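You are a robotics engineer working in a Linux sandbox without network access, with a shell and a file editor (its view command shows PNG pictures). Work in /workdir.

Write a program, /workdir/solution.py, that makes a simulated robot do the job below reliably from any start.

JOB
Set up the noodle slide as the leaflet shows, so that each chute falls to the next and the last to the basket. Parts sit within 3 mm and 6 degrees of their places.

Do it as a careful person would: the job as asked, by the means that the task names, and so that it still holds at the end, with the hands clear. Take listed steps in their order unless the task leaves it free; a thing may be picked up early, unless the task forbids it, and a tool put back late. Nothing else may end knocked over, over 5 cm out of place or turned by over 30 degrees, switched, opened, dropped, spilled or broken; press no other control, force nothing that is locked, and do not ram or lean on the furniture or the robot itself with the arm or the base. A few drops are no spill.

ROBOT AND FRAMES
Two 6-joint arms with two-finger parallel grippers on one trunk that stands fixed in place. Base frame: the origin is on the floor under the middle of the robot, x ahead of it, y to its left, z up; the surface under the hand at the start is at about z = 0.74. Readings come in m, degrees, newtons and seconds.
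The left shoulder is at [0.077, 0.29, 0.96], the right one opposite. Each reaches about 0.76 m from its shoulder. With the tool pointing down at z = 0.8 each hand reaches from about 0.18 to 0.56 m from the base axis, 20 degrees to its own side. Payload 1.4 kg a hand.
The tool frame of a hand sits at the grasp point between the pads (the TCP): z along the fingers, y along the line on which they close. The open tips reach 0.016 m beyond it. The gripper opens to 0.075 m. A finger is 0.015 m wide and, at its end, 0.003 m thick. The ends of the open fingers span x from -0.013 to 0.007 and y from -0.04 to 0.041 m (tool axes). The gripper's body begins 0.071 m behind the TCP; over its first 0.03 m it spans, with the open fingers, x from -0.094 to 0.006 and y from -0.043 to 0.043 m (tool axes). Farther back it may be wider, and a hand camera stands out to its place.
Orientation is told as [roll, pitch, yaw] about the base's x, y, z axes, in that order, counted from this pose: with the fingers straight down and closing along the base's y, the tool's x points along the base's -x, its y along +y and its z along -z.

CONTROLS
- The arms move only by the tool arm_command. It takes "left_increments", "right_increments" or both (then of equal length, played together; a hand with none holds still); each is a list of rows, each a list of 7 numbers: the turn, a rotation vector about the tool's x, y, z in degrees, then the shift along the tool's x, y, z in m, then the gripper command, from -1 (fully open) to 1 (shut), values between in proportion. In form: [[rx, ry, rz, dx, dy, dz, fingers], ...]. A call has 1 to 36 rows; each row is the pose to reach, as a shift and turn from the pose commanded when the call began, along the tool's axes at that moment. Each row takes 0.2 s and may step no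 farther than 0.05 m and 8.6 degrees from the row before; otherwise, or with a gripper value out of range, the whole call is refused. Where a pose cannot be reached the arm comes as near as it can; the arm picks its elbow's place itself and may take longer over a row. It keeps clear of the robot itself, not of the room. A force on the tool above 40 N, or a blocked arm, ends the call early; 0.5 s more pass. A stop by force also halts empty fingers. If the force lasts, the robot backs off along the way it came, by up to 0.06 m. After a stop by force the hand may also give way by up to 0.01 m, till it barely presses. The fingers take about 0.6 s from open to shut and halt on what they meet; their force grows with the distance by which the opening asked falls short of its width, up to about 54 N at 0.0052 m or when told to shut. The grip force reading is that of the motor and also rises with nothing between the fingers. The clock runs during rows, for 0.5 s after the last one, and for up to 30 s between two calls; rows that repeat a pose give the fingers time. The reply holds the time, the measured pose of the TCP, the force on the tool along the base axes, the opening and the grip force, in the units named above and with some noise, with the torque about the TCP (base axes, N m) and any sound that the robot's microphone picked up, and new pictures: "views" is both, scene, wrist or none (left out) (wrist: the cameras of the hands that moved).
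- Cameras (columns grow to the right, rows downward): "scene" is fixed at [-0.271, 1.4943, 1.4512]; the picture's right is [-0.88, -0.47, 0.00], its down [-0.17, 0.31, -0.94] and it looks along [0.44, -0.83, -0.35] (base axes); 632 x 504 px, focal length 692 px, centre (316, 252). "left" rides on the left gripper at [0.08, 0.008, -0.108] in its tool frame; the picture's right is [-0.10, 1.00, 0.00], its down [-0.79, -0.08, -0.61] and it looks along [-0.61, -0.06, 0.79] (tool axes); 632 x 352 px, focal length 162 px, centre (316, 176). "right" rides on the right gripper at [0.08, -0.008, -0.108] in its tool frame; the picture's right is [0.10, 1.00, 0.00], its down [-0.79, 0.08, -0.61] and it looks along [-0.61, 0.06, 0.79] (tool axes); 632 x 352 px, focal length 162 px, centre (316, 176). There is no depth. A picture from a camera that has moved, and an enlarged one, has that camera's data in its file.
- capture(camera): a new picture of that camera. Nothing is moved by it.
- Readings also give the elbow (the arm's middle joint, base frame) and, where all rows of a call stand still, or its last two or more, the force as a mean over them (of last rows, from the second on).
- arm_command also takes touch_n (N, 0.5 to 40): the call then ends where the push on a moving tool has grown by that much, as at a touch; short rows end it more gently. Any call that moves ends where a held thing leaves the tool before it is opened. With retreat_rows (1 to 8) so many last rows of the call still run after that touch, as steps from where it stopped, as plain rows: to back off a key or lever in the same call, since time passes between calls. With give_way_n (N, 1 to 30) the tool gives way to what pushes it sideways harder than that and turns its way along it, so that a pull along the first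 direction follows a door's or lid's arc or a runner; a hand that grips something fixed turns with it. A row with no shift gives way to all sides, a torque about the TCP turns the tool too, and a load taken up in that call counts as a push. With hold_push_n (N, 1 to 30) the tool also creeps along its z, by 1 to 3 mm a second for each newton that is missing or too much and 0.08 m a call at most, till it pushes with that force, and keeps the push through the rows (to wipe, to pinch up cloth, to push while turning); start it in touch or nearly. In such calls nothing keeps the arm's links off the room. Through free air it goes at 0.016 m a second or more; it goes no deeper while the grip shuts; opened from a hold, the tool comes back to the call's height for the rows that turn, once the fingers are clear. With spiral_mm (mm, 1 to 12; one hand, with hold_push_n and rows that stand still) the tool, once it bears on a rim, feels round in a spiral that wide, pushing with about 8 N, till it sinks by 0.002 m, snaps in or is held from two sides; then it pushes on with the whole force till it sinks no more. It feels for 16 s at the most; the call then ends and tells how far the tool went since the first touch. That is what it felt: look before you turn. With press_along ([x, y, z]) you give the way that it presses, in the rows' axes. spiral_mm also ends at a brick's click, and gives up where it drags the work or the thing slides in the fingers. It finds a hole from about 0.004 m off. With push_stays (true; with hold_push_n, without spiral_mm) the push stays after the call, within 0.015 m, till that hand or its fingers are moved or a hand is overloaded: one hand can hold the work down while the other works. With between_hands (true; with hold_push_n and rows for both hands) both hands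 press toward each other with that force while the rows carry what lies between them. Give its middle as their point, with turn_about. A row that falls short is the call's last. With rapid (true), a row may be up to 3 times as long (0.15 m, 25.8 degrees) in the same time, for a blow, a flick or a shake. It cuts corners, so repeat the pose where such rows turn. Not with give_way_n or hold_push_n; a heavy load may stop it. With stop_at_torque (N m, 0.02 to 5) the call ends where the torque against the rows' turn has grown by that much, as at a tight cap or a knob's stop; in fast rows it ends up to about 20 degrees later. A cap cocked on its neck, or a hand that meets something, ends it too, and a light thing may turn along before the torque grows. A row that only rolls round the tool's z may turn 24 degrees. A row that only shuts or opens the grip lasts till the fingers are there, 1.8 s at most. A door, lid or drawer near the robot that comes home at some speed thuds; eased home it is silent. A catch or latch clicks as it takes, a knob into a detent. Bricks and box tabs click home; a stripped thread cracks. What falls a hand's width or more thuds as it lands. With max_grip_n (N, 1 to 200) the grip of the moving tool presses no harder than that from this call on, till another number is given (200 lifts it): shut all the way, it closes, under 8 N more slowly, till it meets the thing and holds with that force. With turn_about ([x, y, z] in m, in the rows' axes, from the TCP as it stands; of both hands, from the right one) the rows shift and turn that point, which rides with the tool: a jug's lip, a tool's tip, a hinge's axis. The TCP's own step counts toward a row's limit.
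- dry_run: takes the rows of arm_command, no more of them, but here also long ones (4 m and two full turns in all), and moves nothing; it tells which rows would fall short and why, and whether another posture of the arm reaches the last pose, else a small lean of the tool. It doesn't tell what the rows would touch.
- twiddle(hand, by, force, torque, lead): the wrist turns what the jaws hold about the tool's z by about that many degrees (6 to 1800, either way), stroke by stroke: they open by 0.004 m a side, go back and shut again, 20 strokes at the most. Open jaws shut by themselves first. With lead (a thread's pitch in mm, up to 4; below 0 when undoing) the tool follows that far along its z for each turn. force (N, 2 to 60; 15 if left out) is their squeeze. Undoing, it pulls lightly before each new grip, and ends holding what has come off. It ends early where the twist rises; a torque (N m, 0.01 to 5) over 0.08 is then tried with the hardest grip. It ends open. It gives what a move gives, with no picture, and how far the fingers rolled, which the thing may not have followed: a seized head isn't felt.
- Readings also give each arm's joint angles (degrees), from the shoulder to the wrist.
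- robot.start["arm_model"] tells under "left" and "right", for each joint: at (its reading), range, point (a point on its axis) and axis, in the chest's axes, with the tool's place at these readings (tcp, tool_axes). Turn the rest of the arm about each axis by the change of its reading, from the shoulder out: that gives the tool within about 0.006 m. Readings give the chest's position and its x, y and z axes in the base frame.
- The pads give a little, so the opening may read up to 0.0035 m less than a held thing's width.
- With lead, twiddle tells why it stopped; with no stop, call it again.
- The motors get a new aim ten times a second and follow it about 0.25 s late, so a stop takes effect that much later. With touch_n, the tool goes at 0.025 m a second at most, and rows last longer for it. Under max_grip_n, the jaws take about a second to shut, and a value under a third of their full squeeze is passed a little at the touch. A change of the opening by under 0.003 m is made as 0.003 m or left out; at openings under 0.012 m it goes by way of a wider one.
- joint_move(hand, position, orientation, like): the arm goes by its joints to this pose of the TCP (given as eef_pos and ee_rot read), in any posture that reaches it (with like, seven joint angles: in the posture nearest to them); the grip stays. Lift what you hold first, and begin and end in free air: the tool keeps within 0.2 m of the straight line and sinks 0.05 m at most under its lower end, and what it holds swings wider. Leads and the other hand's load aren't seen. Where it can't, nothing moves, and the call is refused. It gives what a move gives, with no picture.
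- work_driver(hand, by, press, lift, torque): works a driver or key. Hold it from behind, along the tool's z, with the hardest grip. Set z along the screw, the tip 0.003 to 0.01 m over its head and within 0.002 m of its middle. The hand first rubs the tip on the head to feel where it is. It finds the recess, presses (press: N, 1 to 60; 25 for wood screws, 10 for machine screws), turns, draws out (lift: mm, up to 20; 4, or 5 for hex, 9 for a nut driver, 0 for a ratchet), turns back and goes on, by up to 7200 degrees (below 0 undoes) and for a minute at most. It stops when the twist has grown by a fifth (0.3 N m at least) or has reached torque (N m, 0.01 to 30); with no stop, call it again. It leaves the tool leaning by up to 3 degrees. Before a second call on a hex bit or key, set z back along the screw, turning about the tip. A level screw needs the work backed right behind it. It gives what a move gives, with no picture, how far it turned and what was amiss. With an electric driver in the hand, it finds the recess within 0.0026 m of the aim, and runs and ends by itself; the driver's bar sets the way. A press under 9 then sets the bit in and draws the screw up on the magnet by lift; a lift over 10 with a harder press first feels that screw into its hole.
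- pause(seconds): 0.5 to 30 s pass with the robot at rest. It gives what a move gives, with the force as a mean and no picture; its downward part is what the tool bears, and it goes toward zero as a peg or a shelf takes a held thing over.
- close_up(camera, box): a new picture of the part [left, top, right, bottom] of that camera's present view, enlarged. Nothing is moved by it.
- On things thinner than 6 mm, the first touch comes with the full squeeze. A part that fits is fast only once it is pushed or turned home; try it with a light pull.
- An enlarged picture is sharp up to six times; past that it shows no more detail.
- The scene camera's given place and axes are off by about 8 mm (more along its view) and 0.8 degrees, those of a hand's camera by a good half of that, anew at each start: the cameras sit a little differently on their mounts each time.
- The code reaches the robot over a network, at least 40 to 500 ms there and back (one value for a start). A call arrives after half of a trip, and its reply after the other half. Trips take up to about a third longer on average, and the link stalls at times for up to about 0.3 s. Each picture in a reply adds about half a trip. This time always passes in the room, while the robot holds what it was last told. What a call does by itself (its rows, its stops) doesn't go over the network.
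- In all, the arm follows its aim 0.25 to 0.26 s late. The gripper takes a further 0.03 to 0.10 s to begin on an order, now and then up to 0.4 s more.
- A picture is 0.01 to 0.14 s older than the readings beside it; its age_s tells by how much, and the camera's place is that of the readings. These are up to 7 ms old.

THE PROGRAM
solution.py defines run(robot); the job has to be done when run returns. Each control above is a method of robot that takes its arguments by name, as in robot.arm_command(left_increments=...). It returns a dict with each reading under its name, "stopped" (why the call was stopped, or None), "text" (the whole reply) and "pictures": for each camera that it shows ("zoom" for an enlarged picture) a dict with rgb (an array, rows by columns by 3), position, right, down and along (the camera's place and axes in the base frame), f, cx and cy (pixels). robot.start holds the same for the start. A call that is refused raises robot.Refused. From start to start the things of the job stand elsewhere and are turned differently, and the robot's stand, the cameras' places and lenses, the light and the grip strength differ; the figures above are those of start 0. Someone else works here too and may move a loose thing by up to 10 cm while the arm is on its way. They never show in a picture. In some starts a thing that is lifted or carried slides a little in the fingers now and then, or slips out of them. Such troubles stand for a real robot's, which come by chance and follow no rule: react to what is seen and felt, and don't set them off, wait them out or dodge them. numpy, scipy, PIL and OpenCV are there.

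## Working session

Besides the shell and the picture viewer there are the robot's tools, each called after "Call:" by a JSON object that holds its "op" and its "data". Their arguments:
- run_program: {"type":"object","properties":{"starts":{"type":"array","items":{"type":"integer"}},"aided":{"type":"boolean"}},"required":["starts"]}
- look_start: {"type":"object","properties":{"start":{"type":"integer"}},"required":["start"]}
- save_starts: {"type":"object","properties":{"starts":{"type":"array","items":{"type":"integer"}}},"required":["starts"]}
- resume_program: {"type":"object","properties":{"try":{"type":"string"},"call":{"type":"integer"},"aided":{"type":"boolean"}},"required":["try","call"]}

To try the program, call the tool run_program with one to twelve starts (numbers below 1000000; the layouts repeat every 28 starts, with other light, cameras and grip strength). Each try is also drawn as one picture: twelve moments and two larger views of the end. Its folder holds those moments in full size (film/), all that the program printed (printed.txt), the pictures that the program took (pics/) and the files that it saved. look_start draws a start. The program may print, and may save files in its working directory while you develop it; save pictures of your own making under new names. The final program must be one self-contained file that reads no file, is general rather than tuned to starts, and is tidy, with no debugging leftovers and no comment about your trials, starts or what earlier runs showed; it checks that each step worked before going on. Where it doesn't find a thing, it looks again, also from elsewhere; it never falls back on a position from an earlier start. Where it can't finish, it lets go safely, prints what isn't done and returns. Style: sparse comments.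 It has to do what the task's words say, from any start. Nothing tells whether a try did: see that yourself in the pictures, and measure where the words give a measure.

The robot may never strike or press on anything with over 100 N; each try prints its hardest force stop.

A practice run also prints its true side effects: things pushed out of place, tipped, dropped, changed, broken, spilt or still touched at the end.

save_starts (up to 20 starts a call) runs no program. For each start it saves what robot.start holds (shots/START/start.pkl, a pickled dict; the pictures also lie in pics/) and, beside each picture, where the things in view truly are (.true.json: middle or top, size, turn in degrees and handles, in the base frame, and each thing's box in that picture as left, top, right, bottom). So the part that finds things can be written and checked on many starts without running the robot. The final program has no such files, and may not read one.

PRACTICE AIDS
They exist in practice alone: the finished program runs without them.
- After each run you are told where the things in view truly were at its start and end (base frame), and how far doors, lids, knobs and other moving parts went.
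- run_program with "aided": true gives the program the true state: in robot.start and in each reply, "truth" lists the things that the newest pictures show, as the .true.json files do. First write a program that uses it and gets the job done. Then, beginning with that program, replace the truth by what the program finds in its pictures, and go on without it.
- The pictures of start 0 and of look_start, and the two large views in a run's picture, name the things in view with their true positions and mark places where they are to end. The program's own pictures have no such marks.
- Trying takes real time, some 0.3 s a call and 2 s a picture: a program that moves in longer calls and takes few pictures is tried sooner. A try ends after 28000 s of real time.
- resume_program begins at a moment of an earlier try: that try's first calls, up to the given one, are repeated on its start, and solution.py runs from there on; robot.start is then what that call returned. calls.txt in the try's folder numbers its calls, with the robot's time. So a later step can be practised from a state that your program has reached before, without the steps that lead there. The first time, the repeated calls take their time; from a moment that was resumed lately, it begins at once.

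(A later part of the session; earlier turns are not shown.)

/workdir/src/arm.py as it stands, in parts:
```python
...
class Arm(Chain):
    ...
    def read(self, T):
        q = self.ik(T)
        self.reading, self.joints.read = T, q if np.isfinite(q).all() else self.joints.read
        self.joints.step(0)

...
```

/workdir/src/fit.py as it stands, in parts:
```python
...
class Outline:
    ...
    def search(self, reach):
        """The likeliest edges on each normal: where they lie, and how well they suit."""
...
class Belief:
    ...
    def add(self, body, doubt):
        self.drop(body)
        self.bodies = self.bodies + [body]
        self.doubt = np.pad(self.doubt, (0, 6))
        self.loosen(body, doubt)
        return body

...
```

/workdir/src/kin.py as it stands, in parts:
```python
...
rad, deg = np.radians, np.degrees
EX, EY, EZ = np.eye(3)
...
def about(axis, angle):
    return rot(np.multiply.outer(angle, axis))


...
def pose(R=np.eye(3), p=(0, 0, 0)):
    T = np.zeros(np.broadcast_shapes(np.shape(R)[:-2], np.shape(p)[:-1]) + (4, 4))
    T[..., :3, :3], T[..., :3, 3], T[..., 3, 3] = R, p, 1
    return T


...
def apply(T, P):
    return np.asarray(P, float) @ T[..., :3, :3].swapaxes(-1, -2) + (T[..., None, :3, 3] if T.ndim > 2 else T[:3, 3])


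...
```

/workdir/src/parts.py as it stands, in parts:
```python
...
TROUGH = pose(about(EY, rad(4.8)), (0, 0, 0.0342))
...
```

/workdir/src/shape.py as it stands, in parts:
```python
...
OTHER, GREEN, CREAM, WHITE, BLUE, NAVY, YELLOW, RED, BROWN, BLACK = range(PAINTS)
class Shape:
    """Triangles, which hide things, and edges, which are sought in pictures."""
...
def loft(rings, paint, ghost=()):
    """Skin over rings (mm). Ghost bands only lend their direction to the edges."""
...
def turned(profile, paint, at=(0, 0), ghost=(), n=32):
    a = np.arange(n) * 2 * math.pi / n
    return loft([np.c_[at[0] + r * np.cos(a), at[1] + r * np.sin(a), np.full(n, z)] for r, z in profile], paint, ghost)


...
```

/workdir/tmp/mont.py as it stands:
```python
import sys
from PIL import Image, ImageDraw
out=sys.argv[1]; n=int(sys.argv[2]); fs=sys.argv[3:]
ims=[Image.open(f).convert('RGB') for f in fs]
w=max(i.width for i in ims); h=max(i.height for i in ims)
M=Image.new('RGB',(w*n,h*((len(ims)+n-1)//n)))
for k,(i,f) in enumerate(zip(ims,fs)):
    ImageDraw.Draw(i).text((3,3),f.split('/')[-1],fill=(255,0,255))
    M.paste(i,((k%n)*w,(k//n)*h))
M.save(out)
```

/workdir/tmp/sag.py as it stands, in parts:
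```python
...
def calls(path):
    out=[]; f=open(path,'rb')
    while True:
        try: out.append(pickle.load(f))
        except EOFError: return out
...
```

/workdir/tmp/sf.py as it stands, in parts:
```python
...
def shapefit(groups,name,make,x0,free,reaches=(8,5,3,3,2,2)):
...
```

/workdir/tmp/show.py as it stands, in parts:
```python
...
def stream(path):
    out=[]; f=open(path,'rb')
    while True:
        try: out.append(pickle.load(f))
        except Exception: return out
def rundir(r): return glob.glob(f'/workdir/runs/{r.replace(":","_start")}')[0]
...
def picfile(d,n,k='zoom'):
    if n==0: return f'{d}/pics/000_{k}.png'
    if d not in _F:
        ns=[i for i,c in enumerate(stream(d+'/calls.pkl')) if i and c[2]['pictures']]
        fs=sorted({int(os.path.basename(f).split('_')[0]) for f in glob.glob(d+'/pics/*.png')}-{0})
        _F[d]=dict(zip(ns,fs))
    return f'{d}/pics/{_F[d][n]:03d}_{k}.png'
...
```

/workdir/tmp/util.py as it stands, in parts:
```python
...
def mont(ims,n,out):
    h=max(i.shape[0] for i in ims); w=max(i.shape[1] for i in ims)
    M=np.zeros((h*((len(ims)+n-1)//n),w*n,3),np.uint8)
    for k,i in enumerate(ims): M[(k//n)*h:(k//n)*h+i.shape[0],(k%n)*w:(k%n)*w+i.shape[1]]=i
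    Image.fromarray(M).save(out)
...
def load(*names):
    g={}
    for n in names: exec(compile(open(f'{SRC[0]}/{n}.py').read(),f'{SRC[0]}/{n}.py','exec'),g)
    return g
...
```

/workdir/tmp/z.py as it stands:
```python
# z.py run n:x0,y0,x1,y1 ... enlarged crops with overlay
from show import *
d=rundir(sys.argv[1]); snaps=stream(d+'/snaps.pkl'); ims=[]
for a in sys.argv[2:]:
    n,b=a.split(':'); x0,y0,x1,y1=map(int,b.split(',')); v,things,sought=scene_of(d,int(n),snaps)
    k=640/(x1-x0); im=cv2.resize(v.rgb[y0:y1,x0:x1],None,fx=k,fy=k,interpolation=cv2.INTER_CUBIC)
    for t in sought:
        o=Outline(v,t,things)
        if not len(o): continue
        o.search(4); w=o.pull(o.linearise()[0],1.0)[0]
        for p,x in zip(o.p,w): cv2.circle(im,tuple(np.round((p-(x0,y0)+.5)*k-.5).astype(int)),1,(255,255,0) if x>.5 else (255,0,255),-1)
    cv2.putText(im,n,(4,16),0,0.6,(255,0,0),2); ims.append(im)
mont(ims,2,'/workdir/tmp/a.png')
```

View /workdir/tmp/a.png

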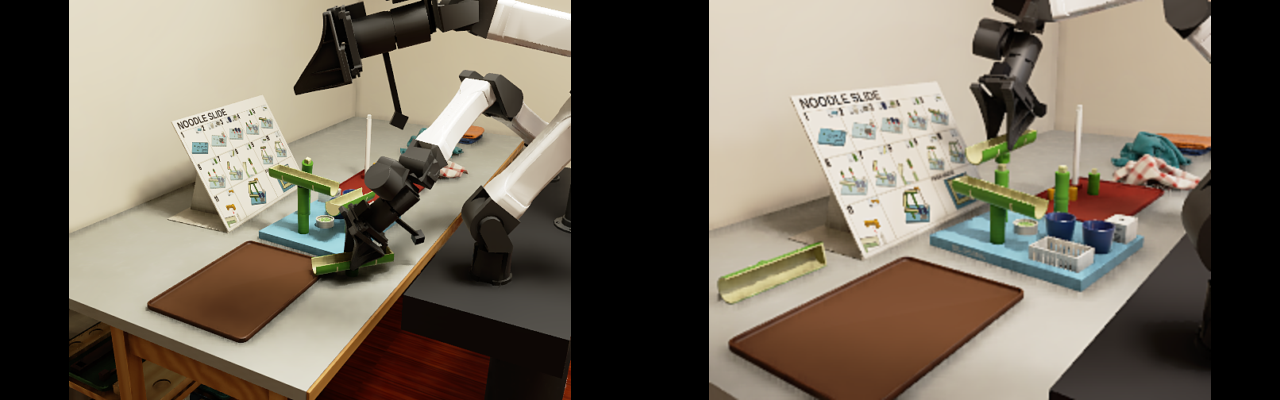

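```bash
cd /workdir; ./lg 020:4 596 612 'reach|rehe'; echo; ./lg 020:7 425 440 'PICK|aim|reach|close|inspect|width|NOTE'; cd tmp; python show.py 020:4 596 602 605 606
```

```text
598 reach [0.2 0.4 -5.7 -0. 0.4 0.4] [-0.2 -1.4 -3.4 -0.2 0.1 -0.1]
599 reach [0.3 1.4 -3.3 0.1 0.4 0.5] [0.9 2.1 -0.6 0.4 -0.1 -0.1]
600 reach [-0.3 -0.1 -2.9 -0.2 0.5 0.6] [-0.7 -1.8 -4.5 -0.4 0.2 -0.1]
608 rehearse 22.0 [-0.5 -1.9 25.4 -0.3 -0.5 -0.2] False [-5. -3.1 -0.7]
609 rehearse 16.5 [-2.4 -0.9 15.6 -0.3 0.6 0.2] False [-0.2 0.9 0.5]
610 rehearse 16.5 [-0.2 0.1 14.2 -0.2 0.3 0.1] True [-5.5 -2.7 -1.4]
612 SETBACK the place is out of reach

425 aim 11 middle chute left 5.0 (639 306 738 y73 t1) lean 41.3 39.0 False
428 inspect 0.96 445 [1.1 1.2 -1.1 1.8 -0.9 -0.2] (638 307 737 y73 t1) ERR(-3 1 -3 y-0 t1/0)
428 PICK 11 middle chute left 5.25 (638 307 737 y73 t1) lean 39.21 39.0 False
430 close 0.93 326 [0.6 3. -0.2 0.1 0.3 -0.1] (636 309 736 y73 t1) ERR(-6 3 -3 y0 t1/0)
432 reach [0.8 -0.2 -1.4 -0.4 -0.1 0.2] [-1. -1.6 -0.9 -0.3 0.3 -0.3]
433 reach [1.5 0.9 -0.7 -0.2 -0.3 0.4] [0.4 -0.4 -0.1 -0.3 -0.1 -0.1]
434 width 0.2 39.0
436 aim 11 middle chute left 6.25 (636 309 736 y73 t1) lean 41.05 39.0 False
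438 inspect 0.36 382 [0.2 -10.2 -0.3 3. -0.7 12.6] (646 306 736 y86 t5) ERR(-40 8 3 y-8 t4/80)
```

View /workdir/tmp/a.png

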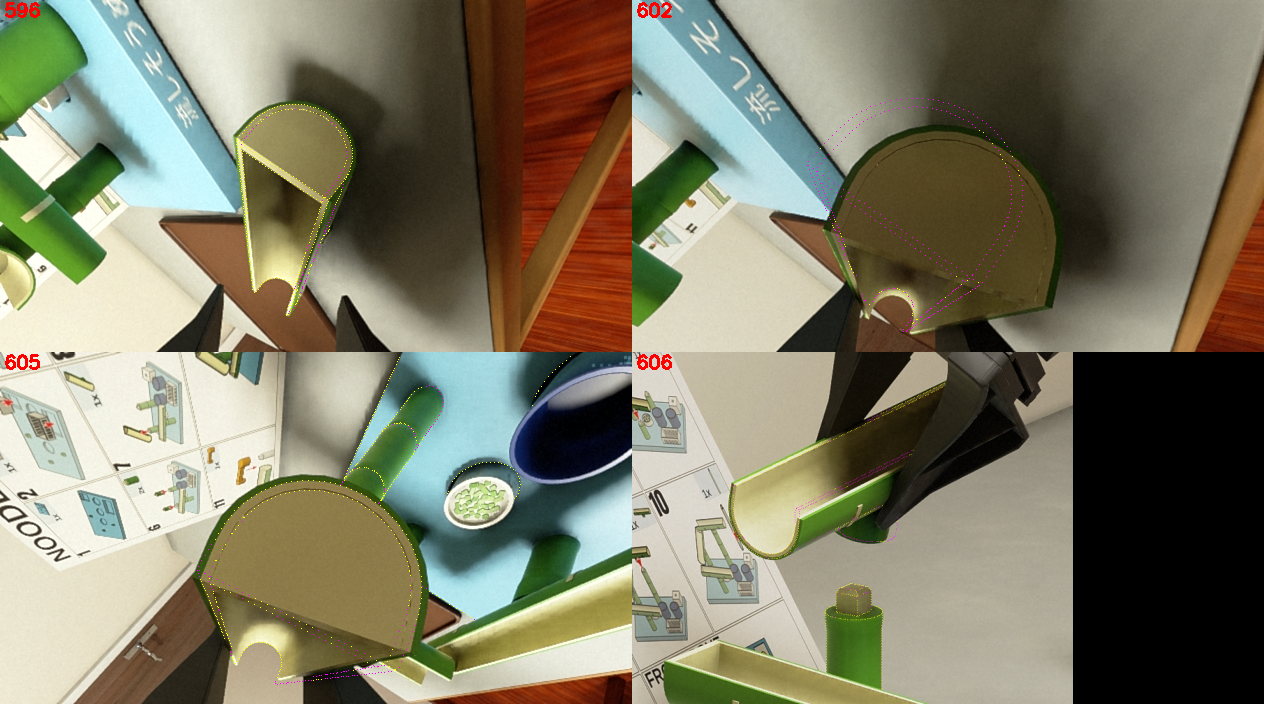

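```bash
cd /workdir/tmp; cat > q.py <<'E'
from show import *
import re
for d in sorted(glob.glob('/workdir/runs/0[12][890]_start*')):
    try: sn=stream(d+'/snaps.pkl')
    except: continue
    L=open(d+'/log.txt').read().split('\n'); by={}
    for s in sn: by[s[0]]=s
    on=False
    for l in L:
        m=re.match(r'\[(\d+) ',l)
        if not m: continue
        n=int(m.group(1))
        if 'PICK' in l:
            if on: print(d[-11:],*out)
            on='chute' in l; out=[n]
        if on and ('gripped' in l or 'measured' in l):
            for k in n,n-1,n-2:
                s=by.get(k)
                if s and len(s[5])==2:
                    F=s[5][1][1]; c=[P for kk,P,x in s[6] if x and kk=='chute']
                    if c:
                        G_=inv(c[0]@TROUGH)@F; txt='%.0f'%deg(np.arcsin(G_[2,1]))
                        if 'gripped' in l: txt='x%.0f z%.0f lean%.0f g(%s):'%(1000*G_[0,3],1000*G_[2,3],deg(np.arcsin(G_[0,2])),l.split('gripped')[1].split()[0])+txt
                        out.append(txt)
                    break
        if on and 'BLOCKED' in l: out.append('B')
        if on and 'width' in l: out.append('w'+l.split('width')[1].split()[0])
    if on: print(d[-11:],*out)
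E
python q.py | cut -c1-170; cd ..; N=36 ./lg 020:7 490 552 'PICK|put|step|measured|in hand|BLOCK'
```

```text
/018_start0 298 w39.5 x1 z2 lean13 g(0.79):0 2 2
/018_start4 328 w39.6 x1 z2 lean20 g(0.9):1 1 1
/018_start4 422 w39.6 x2 z3 lean-18 g(0.91):1 1 0
/018_start4 481 w39.6 x-22 z-3 lean35 g(0.79):10 10
/018_start4 501
/018_start4 505 w41.2
/018_start4 541 w40.2 x20 z3 lean57 g(0.0):-20 -18 -18
/018_start7 301 w39.7 x1 z3 lean-3 g(0.82):-12 -10 -10
/018_start7 385
/018_start7 388 w39.5 x-18 z2 lean-11 g(0.94):41 40 40
/018_start7 443 w39.9 x0 z2 lean50 g(0.74):-11 -10 -10
019_start13 501 w39.5 x-1 z2 lean20 g(0.88):-1 -1 -1
019_start13 630 w40.3 x-1 z2 lean-11 g(0.89):-22 -19 -19
/019_start5 465 w39.6 x2 z2 lean13 g(0.87):-2 -2 -2
/019_start9 367 w39.4 x1 z1 lean12 g(0.87):-0 -0 -0
/019_start9 482 w39.4 x1 z1 lean-18 g(0.95):1 2 2
/019_start9 510 w39.4 x1 z-1 lean-18 g(0.93):-0 -1 -1
/019_start9 538 w39.4 x-1 z2 lean-19 g(0.93):-1 -1 -1 -2
/019_start9 568 w39.4 x-1 z1 lean-18 g(0.92):-1 -1 -1 -1 -1 -1 -1 -1 -1 -1
/020_start0 334 w39.5 x0 z3 lean12 g(0.74):-1 -0 -0
/020_start0 427 w39.7 x3 z1 lean-18 g(0.91):-8 -7 -7 B -7
/020_start0 498 w39.3 x1 z2 lean51 g(0.7):0
/020_start0 519
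/020_start0 520
/020_start0 521
/020_start0 522
/020_start0 523
/020_start0 524
/020_start0 525
/020_start0 526
/020_start1 385 w39.5 x1 z1 lean-10 g(0.93):0 1 1
/020_start1 484 w40.6 x-2 z2 lean-3 g(0.91):-21
/020_start1 503 w40.3 x-1 z3 lean-18 g(0.96):19 18 18
/020_start1 568 w40.3 x16 z1 lean34 g(0.95):9 9 9
020_start13 328 w39.5 x-3 z2 lean19 g(0.88):-1 -0 -0 B -0
020_start13 449 w40.3 x1 z2 lean-11 g(0.88):-21 -18 -18
/020_start4 361 w39.4 x-2 z2 lean20 g(0.91):-1 -1 -1
/020_start4 467 w40.4 x-1 z2 lean-11 g(0.92):-21 -20 -19 B -19 B -19
/020_start4 573 w39.8 x0 z3 lean50 g(0.75):10
/020_start4 594 w39.6 x-1 z-3 lean41 g(0.11):-32 -23 -14
/020_start4 625 w40.4 x-0 z1 lean57 g(0.65):-17 -18
/020_start7 328 w39.9 x1 z1 lean-33 g(0.93):-10 -9 -9
/020_start7 428 w0.2
/020_start7 470 w39.3 x0 z2 lean6 g(0.5):-1
/020_start7 491 w39.7 x-1 z-1 lean27 g(0.9):-10 -10 -10 B -10 B -10 B -10 B -10 -10 B -10 B -10 B -10 B -10 -10 B -10 B -10 B -10 B
/020_start7 681 w39.3 x0 z2 lean42 g(0.81):0 0 0 B 0 B 0 B 0 B 0 0 B 0 B 0 B 0 B 0 0
491 PICK 11 middle chute right 0.21 (290 201 744 y90 t1) lean 24.92 39.0 False
499 put middle chute slot 0.35
503 in hand [0.73 0.68 0.68] 3 0.91 [-0.1 0. 0.3 0.1 -0. -0.1]
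503 measured 0.83/1098 0.94/115 0.00/1 0.84/315 [0.4 0.3 0.1 0.2 0.1 1.] ERR(-0 1 0 y0 t1/1)
507 in hand [0.71 0.66 0.66] 3 0.89 [0.3 0. 0.3 0.1 0.4 -0.1]
507 measured 0.79/918 0.99/131 0.00/1 0.79/112 [0.5 0.3 0.1 0.2 0.1 0.7] ERR(-0 2 0 y0 t0/0)
515 step 10.5 [2.2 1.8 12.9 0.7 -0.4 0.2] [3.7 1.7 5.1]
515 BLOCKED [0.75 0.59]
521 in hand [0.75 0.7 0.7] 3 0.91 [0.3 0.1 0.3 0.1 0.3 -0.2]
521 measured 0.80/921 0.99/129 0.00/1 0.79/114 [0.5 0.4 0.2 0.2 0.1 0.8] ERR(0 1 -0 y1 t0/0)
532 step 10.5 [2.7 1.5 12.6 0.5 -0.6 0.1] [3.9 0.9 5.1]
532 BLOCKED [-0.45 -0.39]
536 in hand [0.75 0.7 0.7] 3 0.92 [0.4 0.1 0.3 0. 0.4 -0.2]
536 measured 0.82/924 0.99/133 0.00/1 0.77/111 [0.6 0.4 0.2 0.2 0.1 0.9] ERR(1 1 1 y1 t0/0)
543 step 10.5 [3.6 2.7 12.6 0.8 -0.7 0.1] [4. 1.4 5.4]
543 BLOCKED [0.09 0.]
547 in hand [0.76 0.7 0.7] 3 0.92 [0.3 0.1 0.2 0. 0.3 -0.2]
547 measured 0.83/924 0.99/120 0.00/1 0.77/110 [0.5 0.4 0.2 0.2 0.1 0.8] ERR(-0 2 0 y0 t0/0)
551 step 10.5 [4.1 2.7 12.7 0.9 -0.8 -0.3] [3.3 1. 5.6]
551 BLOCKED [-0.04 -0.15]
552 put middle chute slot 0.35
```

```bash
cd /workdir; for s in 0 1 4 7 13; do grep -E 'seated\? .*chute' runs/020_start$s/log.txt | awk '!seen[$5]++' | sed -E "s/^\[([0-9]+) p[0-9]+ [0-9]+s\] +/$s:\1 /; s/ +/ /g"; done; cat tmp/sf.py | head -50
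```

```text
0:363 seated? lowest chute [ 0.3 -0.1 0.3 0.1 0. 0.6] 0.81 708 ERR(-1 -1 1 y1 t0/0)
0:464 seated? middle chute [-0.4 0.5 0.1 0.4 0.4 0.2] 0.88 721 ERR(-1 -1 1 y1 t0/0)
1:417 seated? lowest chute [-0.7 0.2 0.1 0.5 0.4 -0. ] 0.92 814 ERR(-1 -0 1 y0 t0/0)
1:530 seated? middle chute [ 0.4 0.5 0.4 -0.4 0.2 -0.1] 0.81 861 ERR(-1 1 1 y1 t0/0)
1:596 seated? highest chute [ 0.8 -0.3 -0.2 0.6 0.1 -0.3] 0.89 785 ERR(0 -1 0 y0 t1/0)
4:389 seated? lowest chute [-0.1 -0.8 0.2 -0.3 0.1 1.2] 0.83 852 ERR(-0 0 1 y-0 t0/0)
4:522 seated? middle chute [ 0.5 -1.4 0.7 -1. 0.1 -0.4] 0.72 850 ERR(-0 2 1 y-0 t1/0)
7:356 seated? lowest chute [-0.4 0.5 0.4 0.7 0.3 -0.7] 0.76 798 ERR(-0 -0 1 y0 t1/0)
7:815 seated? middle chute [ 1.1 0.6 0.5 -0.2 -0.1 -0. ] 0.76 890 ERR(-1 2 1 y1 t0/0)
13:376 seated? lowest chute [ 0.1 -1. 0.3 -1.2 0.2 0.2] 0.86 750 ERR(-0 -1 1 y-0 t1/0)
13:475 seated? middle chute [-0.2 -0.7 0.1 -1. 0.2 0.5] 0.86 765 ERR(1 1 1 y-1 t1/0)
# generic shape fit: groups of pictures sharing a part pose (first picture's snapshot gives the pose; in-hand groups share camera-relative pose)
from show import *
def shapefit(groups,name,make,x0,free,reaches=(8,5,3,3,2,2)):
    data=[]
    for r,ns in groups:
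        d=rundir(r); snaps=stream(d+'/snaps.pkl'); vs=[]
        for n in ns:
            v,things,sought=scene_of(d,n,snaps); vs.append(v)
        part=[t for t in sought if t.kind.name==name][0]
        data.append((vs,things,part))
    x=np.array(x0,float)
    for reach in reaches:
        H=np.eye(len(free))/9; b=-(x-x0)[free]/9; res=[]
        for vs,things,part in data:
            part.shape=make(x); fit(vs,things,[part],[part],spread(0.003,4),(reach,))
            rows=[];gs=[];ws=[]
            for o in outlines_of(vs,things,[part],reach):
                now,J=o.linearise(); w,gap=o.pull(now,max(reach/3,1))
                # shape derivative: nearest model edge point
                E=part.shape.ends; al=E[:,1]-E[:,0]
                s=np.clip(((o.P[:,None]-E[:,0])*al).sum(2)/(al*al).sum(1),0,1); e=norm(E[:,0]+s[...,None]*al-o.P[:,None]).argmin(1); s=s[np.arange(len(e)),e][:,None]
                cols=[]
                for k in free:
                    y=x.copy(); y[k]+=0.01; E2=make(y).ends; dP=((E2[e,0]*(1-s)+E2[e,1]*s)-(E[e,0]*(1-s)+E[e,1]*s))/0.01
                    cols.append((dP*J[:,:3]).sum(1))
                rows.append(np.c_[J,np.array(cols).T]); gs.append(gap); ws.append(w/4)
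            A,g,w=np.concatenate(rows),np.concatenate(gs),np.concatenate(ws)
            N=A.T@(A*w[:,None]); c=A.T@(w*g); N[:6,:6]+=inv(spread(0.003,4))
            K=N[6:,:6]@inv(N[:6,:6]); H+=N[6:,6:]-K@N[:6,6:]; b+=c[6:]-K@c[:6]; res.append('%.2f/%.2f'%(part.match,np.sqrt((w*g*g).sum()/w.sum())))
        x[free]+=np.linalg.solve(H,b)
    print(x.round(2),np.sqrt(np.diag(inv(H))).round(2),res)
    return x,data
def crops(data,out='/workdir/tmp/a.png',size=420,ncol=3):
    ims=[]
    for vs,things,part in data:
        for v in vs:
            p=v.project(part.corners()); c=(p.min(0)+p.max(0))/2; h=np.ptp(p,axis=0).max()/2; k=size/(2*h)
            M=np.array([[k,0,-(c[0]-h)*k],[0,k,-(c[1]-h)*k]]); im=cv2.warpAffine(v.rgb,M,(size,size),flags=cv2.INTER_CUBIC)
            o=Outline(v,part,things)
            if len(o):
                o.search(4); w=o.pull(o.linearise()[0],1.0)[0]
                for q,x in zip(o.p,w): cv2.circle(im,tuple(np.round((q-c+h)*k).astype(int)),1,(255,255,0) if x>.5 else (255,0,255),-1)
            ims.append(im)
    mont(ims,ncol,out)
```

```bash
cd /workdir/tmp; python z.py 020:7 506:150,0,480,352 507:130,60,500,454 
```

```text
(no output)
```

View /workdir/tmp/a.png

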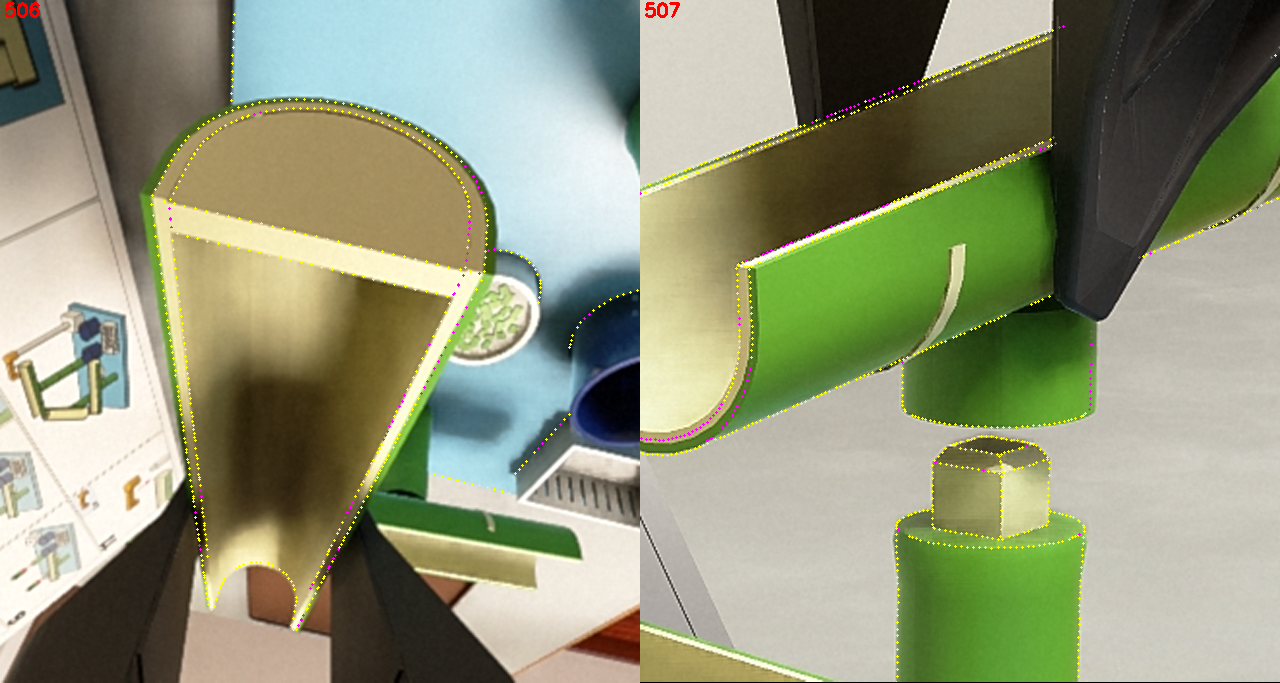

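```bash
cd /workdir/tmp; python - <<'E'
import json
seen=set()
for t in json.load(open('/workdir/shots/0/pics/000_scene.true.json'))['things']:
    if t['name'] not in seen: seen.add(t['name']); print({k:v for k,v in t.items() if k!='box'})
E
cat > cs.py <<'E'
from sf import *
import re
def make(x):
    R,M,r,s,L,zc,al,fr,fx,dam=x
    TR=pose(about(EY,rad(al)),(fx/1000,0,zc/1000)); a=np.linspace(0,math.pi,15)
    def bowl(r): return np.r_[[(-r,s)],np.c_[-r*np.cos(a),-r*np.sin(a)],[(r,s)]]
    def ring(section,x): return 1000*apply(TR,np.c_[np.full(len(section),x),section]/1000)
    wall=np.r_[bowl(R),[(M,s)],bowl(r)[::-1],[(-M,s)]]; seam=np.r_[bowl(M),[(M,s)],bowl(M)[::-1],[(-M,s)]]
    paints=[GREEN]*17+[CREAM]*18+[GREEN]; hub=np.zeros((17,2))
    def line(x,order): return loft([ring(np.r_[bowl(q),bowl(q)[::-1]],x) for q in (R,M,r)[::order]],[GREEN,CREAM][::order],ghost=[0,1])
    return Shape(loft([ring(seam,-L),ring(wall,-L),ring(wall,L),ring(seam,L)],[paints]*3),line(-L,1),line(L,1),
        loft([ring(hub,-L+.01),ring(bowl(r+.01),-L+.01),ring(bowl(r+.01),-L+dam),ring(hub,-L+dam)],CREAM),
        turned([(0,0),(fr,0),(fr,17.6)],GREEN))
def groups():
    out=[]
    for r in '020:0','020:1','020:4','020:7','020:13','019:9','019:5':
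        d=rundir(r); by={s[0]:s for s in stream(d+'/snaps.pkl')}; on=False; cnt=0
        for l in open(d+'/log.txt'):
            m=re.match(r'\[(\d+) ',l)
            if not m: continue
            n=int(m.group(1))
            if 'PICK' in l: on='chute' in l; cnt=0
            if on and 'measured' in l and float(l.split('measured')[1].split('/')[0])>0.75:
                cnt+=1
                if cnt==2: out+=[(r,[n-1]),(r,[n])]
            if on and 'stock' in l and 'chute' in l and cnt: out+=[(r,[n-1]),(r,[n])]; on=False
    return out
if __name__=='__main__':
    gs=groups(); print(len(gs))
    x,data=shapefit(gs,'chute',make,[20,19,17,9.4,85,34.2,4.8,13.5,0,3.5],[0,1,2,3,5,6,7,8,9],(8,5,4,3,3,2))
    pickle.dump(x,open('cx.pkl','wb'))
E
time python cs.py | cut -c1-900
```

```text
{'name': 'noodle slide base', 'centre': [0.499, 0.03, 0.757], 'size': [0.3, 0.236, 0.034], 'yaw': -91.0, 'tilt': 0, 'foot_top_z': [0.74, 0.774]}
{'name': 'post piece', 'centre': [0.439, -0.18, 0.776], 'size': [0.027, 0.027, 0.062], 'yaw': -90.0, 'tilt': 0, 'foot_top_z': [0.745, 0.807]}
{'name': 'bamboo chute', 'centre': [0.458, 0.307, 0.77], 'size': [0.172, 0.04, 0.051], 'yaw': -92.0, 'tilt': 0, 'foot_top_z': [0.745, 0.796]}
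{'name': 'dipping cup', 'centre': [0.445, -0.37, 0.77], 'size': [0.054, 0.054, 0.05], 'yaw': -90.0, 'tilt': 0, 'foot_top_z': [0.745, 0.795]}
{'name': 'noodle basket', 'centre': [0.554, 0.471, 0.764], 'size': [0.085, 0.056, 0.038], 'yaw': -92.0, 'tilt': 0, 'foot_top_z': [0.745, 0.783]}
{'name': 'spring onion dish', 'centre': [0.469, 0.474, 0.757], 'size': [0.045, 0.045, 0.024], 'yaw': -92.0, 'tilt': 0, 'foot_top_z': [0.745, 0.769]}
{'name': 'water pump', 'centre': [0.583, -0.19, 0.77], 'size': [0.04, 0.05, 0.05], 'yaw': -90.0, 'tilt': 0, 'foot_top_z': [0.745, 0.795]}
{'name': 'riser pipe', 'centre': [0.592, -0.375, 0.848], 'size': [0.015, 0.015, 0.205], 'yaw': -90.0, 'tilt': 0, 'foot_top_z': [0.745, 0.95]}
60
[20.09 18.8  17.    7.97 85.   35.69  5.08 13.9   0.07  3.52] [0.02 0.02 0.02 0.02 0.04 0.22 0.03 0.11 0.03] ['0.80/0.46', '0.76/0.60', '0.66/0.49', '0.73/0.63', '0.78/0.55', '0.91/0.73', '0.89/0.50', '0.90/0.58', '0.86/0.38', '0.93/0.33', '0.86/0.43', '0.83/0.44', '0.91/0.44', '0.82/0.33', '0.79/0.50', '0.91/0.34', '0.93/0.35', '0.92/0.35', '0.83/0.32', '0.92/0.33', '0.92/0.44', '0.81/0.30', '0.79/0.41', '0.78/0.44', '0.83/0.50', '0.75/0.59', '0.74/0.53', '0.76/0.58', '0.87/0.35', '0.81/0.39', '0.82/0.41', '0.89/0.36', '0.82/0.34', '0.76/0.41', '0.85/0.48', '0.93/0.30', '0.65/0.54', '0.98/0.23', '0.82/0.54', '0.93/0.45', '0.71/0.66', '0.96/0.40', '0.93/0.41', '0.94/0.42', '0.84/0.49', '0.93/0.50', '0.93/0.39', '0.93/0.43', '0.86/0.46', '0.91/0.51', '0.91/0.42', '0.93/0.39', '0.83/0.55', '0.94/0.50', '0.89/0.40', '0.91/0.47', '0.92/0.39', '0.87/0.34', '0.82/0.46', '0.92/0.27']
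real	0m36.026s
user	1m7.475s
sys	0m0.501s
```

```bash
cd /workdir; W=250 ./lg 020:5 58 125 'PICK|aim|NOTE|close|inspect|width|gripp|find pump|in hand|stock'; ./lg 020:13 504 504 'find chute'; cd tmp; python show.py 020:5 99 101; cp a.png b.png; python -c "
from show import *
d=rundir('020:13'); ns=[n for n,c in enumerate(stream(d+'/calls.pkl')) if 475<n<495 and c[2]['pictures']]; print(ns)
mont([np.array(Image.open(picfile(d,n)).convert('RGB')) for n in ns[4:6]],2,'a.png')"; python mont.py a.png 1 b.png a.png
```

```text
59 inspect 0.99 177 [2.5 -0.8 -1.8 0.3 -0.5 -0.3] (593 -190 743 y106 t0) ERR(-0 2 -1 y0 t0/0)
59 PICK 0 pump right 0.15 (593 -190 743 y106 t0) lean 29.98 40.0 False
61 close 0.94 195 [-1.6 -1.1 0.3 -0.5 -0.1 -0.3] (594 -191 744 y106 t1) ERR(1 1 -1 y-0 t1/0)
64 width 39.8 40.0
65 gripped 0.85 [-1.2 -0.1 -0.3 0.6 0.3 0.4] [0.2 0.3 0.2 0.3 0.2 0.3]
67 NOTE stopped in row 6 (right hand): the held thing left the tool; the commanded pose is now the measured one ['stopped in row 6 (right hand): the held thing left the tool; the commanded pose is now the measured one']
97 stock pump 0.11 578
97 stock basket 0.11 768
97 stock cup 0.24 565
97 stock cup 0.25 585
97 stock dish 0.11 290
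97 stock post 0.08 434
97 stock post 0.09 444
97 stock post 0.09 473
97 find pump 0.41(368 -572 740 y81 t1) 0.70(643 -136 747 y94 t4)*
97 aim 0 pump right 0.56 (643 -136 747 y94 t4) lean 40.68 40.0 False
99 inspect 0.62 168 [2.1 1.2 1.3 0.9 -0.3 -1.3] (642 -134 749 y93 t5) ERR(-2 2 1 y-0 t5/23)
99 PICK 0 pump right 0.56 (641 -134 749 y93 t5) lean 39.62 40.0 False
101 close 0.43 199 [0.1 0.7 0.6 -0.1 0.4 -0.2] (641 -134 750 y92 t5) ERR(-3 2 2 y-1 t5/23)
101 aim 0 pump right 6.56 (641 -134 749 y93 t5) lean 39.62 40.0 False
103 inspect 0.64 171 [-2.4 0.5 0.6 2.4 0.3 -0.2] (641 -136 750 y92 t8) ERR(-2 -1 2 y-1 t8/23)
103 PICK 0 pump right 6.59 (641 -136 749 y92 t8) lean 36.6 40.0 False
105 close 0.44 198 [1.9 -0.7 -0.6 -0.1 -0.1 -0.2] (641 -134 749 y92 t8) ERR(-1 1 1 y-1 t8/23)
105 aim 0 pump right 12.59 (641 -136 749 y92 t8) lean 36.6 40.0 False
107 inspect 0.66 167 [-0. -0.5 -0.2 0.1 -0.1 -0.1] (641 -136 749 y92 t9) ERR(-1 -1 1 y-1 t8/23)
107 PICK 0 pump right 12.61 (641 -136 749 y92 t9) lean 36.44 40.0 False
109 close 0.48 197 [2.1 -0.1 -0.6 -0.1 0. -0.2] (641 -134 748 y92 t8) ERR(-1 1 0 y-1 t8/23)
109 aim 0 pump right 18.61 (641 -136 749 y92 t9) lean 36.44 40.0 False
111 inspect 0.62 169 [-0.2 0.3 -0.1 0.1 0. 0.1] (641 -136 749 y92 t9) ERR(-1 -1 1 y-1 t9/23)
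111 PICK 0 pump right 18.61 (641 -136 749 y92 t9) lean 36.39 40.0 False
113 close 0.46 200 [2. 0.1 -0.5 0.2 -0. -0.3] (641 -134 748 y92 t9) ERR(-1 1 0 y-1 t9/23)
113 aim 0 pump right 24.61 (641 -136 749 y92 t9) lean 36.39 40.0 False
115 inspect 0.65 163 [-0.1 0.1 -0. -0. 0.1 0.] (641 -136 749 y92 t9) ERR(-1 -1 1 y-1 t9/23)
115 PICK 0 pump right 24.6 (641 -136 749 y92 t9) lean 36.45 40.0 False
117 close 0.41 197 [2.1 -0.1 -0.5 -0. -0. -0.1] (641 -134 748 y92 t9) ERR(-1 1 0 y-1 t8/23)
117 aim 0 pump right 30.6 (641 -136 749 y92 t9) lean 36.45 40.0 False
119 inspect 0.65 168 [0.4 -0.1 -0. 0.2 -0.2 -0.1] (641 -136 749 y92 t9) ERR(-1 -1 1 y-1 t9/23)
119 PICK 0 pump right 30.62 (641 -136 749 y92 t9) lean 36.3 40.0 False
121 close 0.5 201 [1.8 0.6 -1.2 0.4 -0.2 -0.4] (640 -134 748 y92 t9) ERR(-2 1 -0 y-1 t9/23)
121 aim 0 pump right 36.62 (641 -136 749 y92 t9) lean 36.3 40.0 False
123 inspect 0.63 167 [0.4 -0.9 -0.1 -0. -0. 0.] (642 -136 749 y92 t9) ERR(-0 -0 1 y-1 t9/23)
123 PICK 0 pump right 36.65 (642 -136 749 y92 t9) lean 36.25 40.0 False
125 close 0.51 196 [1.5 1.1 -1.5 1.4 -0.2 -0.4] (641 -134 747 y92 t10) ERR(-1 1 -1 y-1 t10/23)
[478, 479, 481, 485, 488, 489, 490, 493, 494]
```

View /workdir/tmp/a.png

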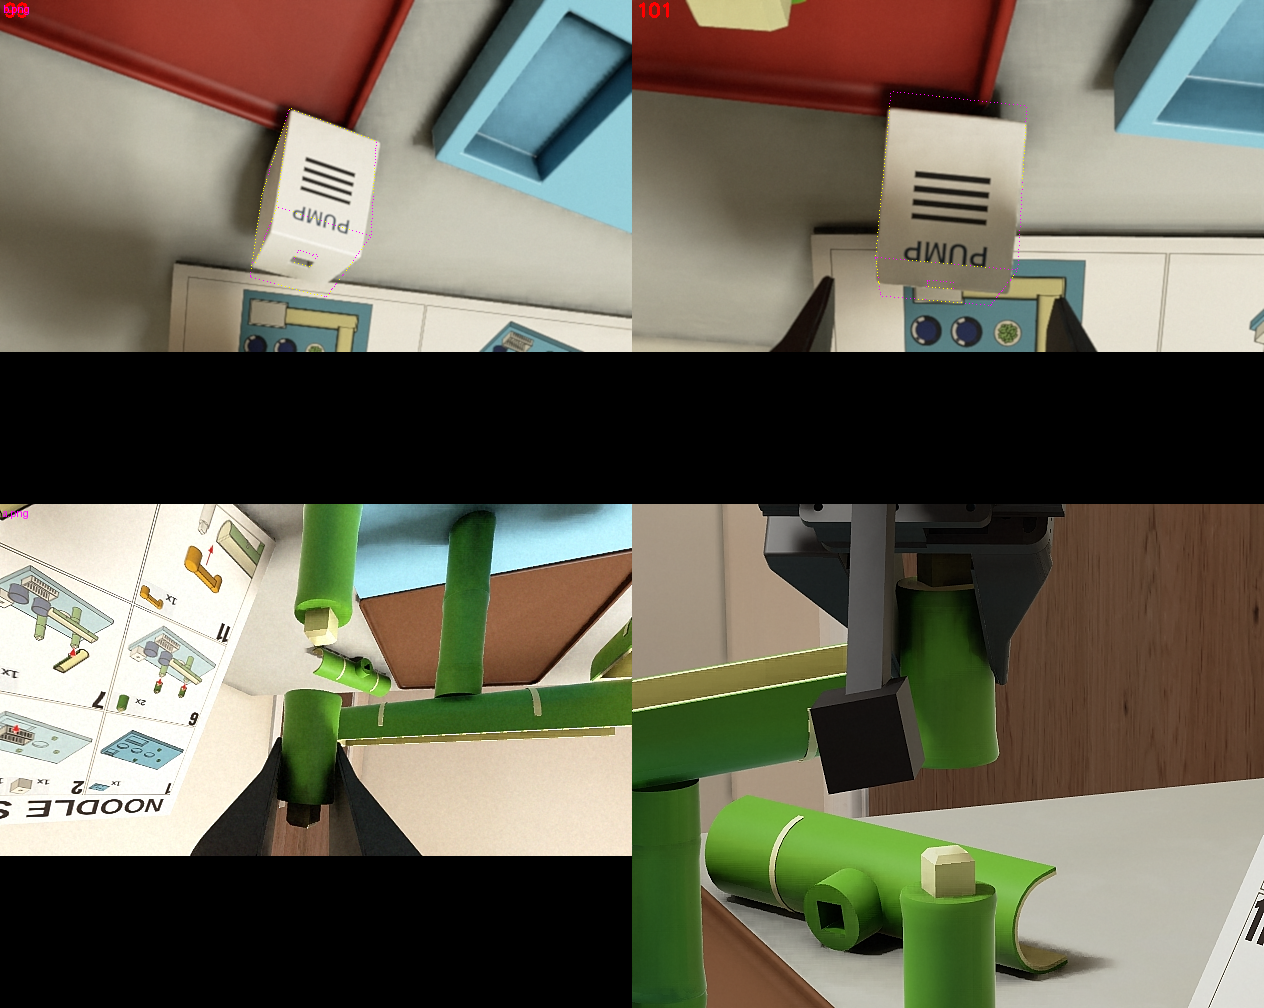

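```bash
cd /workdir; for s in 1 4 5; do grep -E 'SLID|\] put' runs/020_start$s/log.txt | grep -B1 SLID | grep -v '^--' | sed -E "s/^\[([0-9]+) p[0-9]+ [0-9]+s\] +/$s:\1 /; s/ +/ /g" | cut -c1-100; done; ./lg 020:5 125 171 'PICK|width|gripp|put|measured|seated|SETB|close'; sed -n '66,69p' runs/020_start5/calls.txt | cut -c1-200
```

```text
1:152 put basket slot 0.01
1:156 in hand [0.51 0.73 0.73] 3 0.95 SLID [-1.1 -0. -1.5 -0.1 2. 0.7]
1:459 put post slot 0.12
1:463 in hand [0.59 0.62 0.62] 3 0.85 SLID [ 2.2 0. -0.1 -0. -1.6 -0.2]
1:491 put middle chute (370 340 740 y135 t0) 0.32
1:493 in hand [0.69 0.66 0.66] 3 0.81 SLID [ 0.3 -0. 0.8 -0.5 -0.1 0.6]
1:607 put riser slot 0.46
1:611 in hand [0.75 0.73 0.76] 3 0.97 SLID [-2.8 0.7 -0. -0.3 -2.9 -0.5]
1:615 in hand [0.8 0.76 0.76] 3 0.97 SLID [ 0.6 -0.1 0.6 0. -1.7 -0. ]
4:66 put pump slot 0.15
4:70 in hand [0.39 0.39 0.77] 3 0.99 SLID [ -9.8 0.1 -17.3 -1.3 -0.5 -1.1]
4:145 put basket slot 0.3
4:150 in hand [0.54 0.67 0.67] 3 0.92 SLID [-0.7 0.1 -0.9 0.1 3.6 0.5]
4:211 put cup slot 0.62
4:216 in hand [0.51 0.68 0.68] 3 0.95 SLID [ 0.6 -0.1 2.1 0.4 2.6 0. ]
4:603 put highest chute slot 0.58
4:607 in hand [0.18 0.22 0.39] 15 0.48 SLID [ 3. -1.2 4.1 -3.1 -1.4 -1.9]
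4:612 in hand [0.56 0.53 0.65] 3 0.82 SLID [ 0.3 1.1 -0.8 -6.2 0.4 5.3]
4:635 put highest chute slot 1.5
4:639 in hand [0.42 0.45 0.47] 15 0.71 SLID [11.1 0.2 3.5 -0.7 7.3 -0.5]
4:642 put highest chute (352 205 742 y45 t3) 0.44
4:645 in hand [0.56 0.53 0.53] 15 0.72 SLID [ 6.9 3.1 7.3 -1. 7.4 -0.7]
5:130 put pump slot 0.15
5:134 in hand [0.58 0.54 0.54] 6 0.9 SLID [ 5.2 -0.3 3.6 0.9 -5.9 0.5]
125 close 0.51 196 [1.5 1.1 -1.5 1.4 -0.2 -0.4] (641 -134 747 y92 t10) ERR(-1 1 -1 y-1 t10/23)
128 width 39.8 40.0
129 gripped 0.57 [-1.3 0.4 -3.5 1.1 -3. 1.3] [0.4 0.4 0.2 0.3 0.3 0.8]
130 put pump slot 0.15
134 measured 0.83/352 0.96/776 [0.2 0.1 0.1 0.2 0.2 0.2] ERR(-1 -1 2 y-1 t10/10)
138 measured 0.83/325 0.96/538 [0.1 0.1 0.1 0.2 0.2 0.2] ERR(-1 -1 1 y-0 t1/1)
159 seated? pump [0.9 0.1 -0.5 0.2 -0.2 -0.1] 0.86 264 ERR(-1 -1 1 y-0 t0/0)
163 PICK 1 basket left 0.35 (512 487 746 y92 t0) lean 15.24 56.0 False
165 close 0.05 255 [-1.5 2.1 -0.5 0.3 0. 0.] (510 486 745 y92 t0) ERR(22 21 0 y-1 t0/0)
165 SETBACK the basket is not seen clearly
66 153.7 s arm_command
67 156.6 s arm_command
68 158.2 s arm_command
69 163.8 s arm_command
```

```bash
cd /workdir; cat runs/020_start*/log.txt | grep '\] find' | python3 -c "
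import sys,re,collections,numpy as np
A=collections.defaultdict(list);B=collections.defaultdict(list)
for l in sys.stdin:
    k=re.search(r'find ([a-z ]+?)( \d|$)',l).group(1)
    for m,s in re.findall(r'(\d\.\d\d)\([^)]*\)(\*?)',l): (A if s else B)[k].append(float(m))
for k in A: print(k,len(A[k]),np.percentile(A[k],[0,10,50,100]).round(2),'| rejected',sorted(B[k])[-5:])
"; grep -h 'find chute' runs/020_start13/log.txt | head -3 | cut -c1-250;  grep -hE '\] +(inspect|close)' runs/020_start*/log.txt | awk '{print $4, int($5*10)/10}' | sort | uniq -c | tr '\n' ' '
```

```text
red tray 15 [0.78 0.81 0.93 0.96] | rejected [0.54, 0.54, 0.55, 0.56, 0.58]
brown tray 15 [0.73 0.75 0.95 0.99] | rejected [0.51, 0.51, 0.51, 0.53, 0.54]
leaflet 12 [0.73 0.74 0.97 1.  ] | rejected [0.79, 0.83, 0.87, 0.87, 0.87]
chute 30 [0.77 0.82 0.88 0.94] | rejected [0.88, 0.88, 0.9, 0.93, 0.93]
post 43 [0.85 0.87 0.93 0.97] | rejected []
cup 14 [0.79 0.81 0.84 0.91] | rejected []
basket 7 [0.86 0.91 0.97 0.99] | rejected [0.44, 0.45, 0.46, 0.47, 0.48]
pump 7 [0.7  0.83 0.93 0.98] | rejected [0.41, 0.44, 0.55]
spout 15 [0.76 0.82 0.87 0.94] | rejected [0.42, 0.44, 0.51, 0.92]
dish 7 [0.9  0.91 0.94 0.97] | rejected [0.43]
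riser 15 [0.79 0.82 0.87 0.91] | rejected [0.41, 0.45, 0.49, 0.52, 0.62]
[57 p27 95s] find chute 0.85(434 252 747 y-90 t1)* 0.83(510 252 747 y-90 t1)* 0.54(513 274 746 y88 t8)
[57 p27 109s] find chute 0.88(653 336 755 y113 t84) 0.47(715 361 760 y-68 t90) 0.93(655 331 755 y-58 t84)* 0.49(633 373 758 y-58 t88) 0.46(713 366 759 y121 t89) 0.67(682 351 793 y13 t174)
[534 p185 767s] find chute 0.42(702 355 739 y-62 t5)
      1 close 0       5 close 0.4       2 close 0.5       1 close 0.6       3 close 0.7      14 close 0.8      57 close 0.9       1 close 1       1 inspect 0.3       9 inspect 0.6      10 inspect 0.7       8 inspect 0.8      55 inspect 0.9       4 inspect 1 
```

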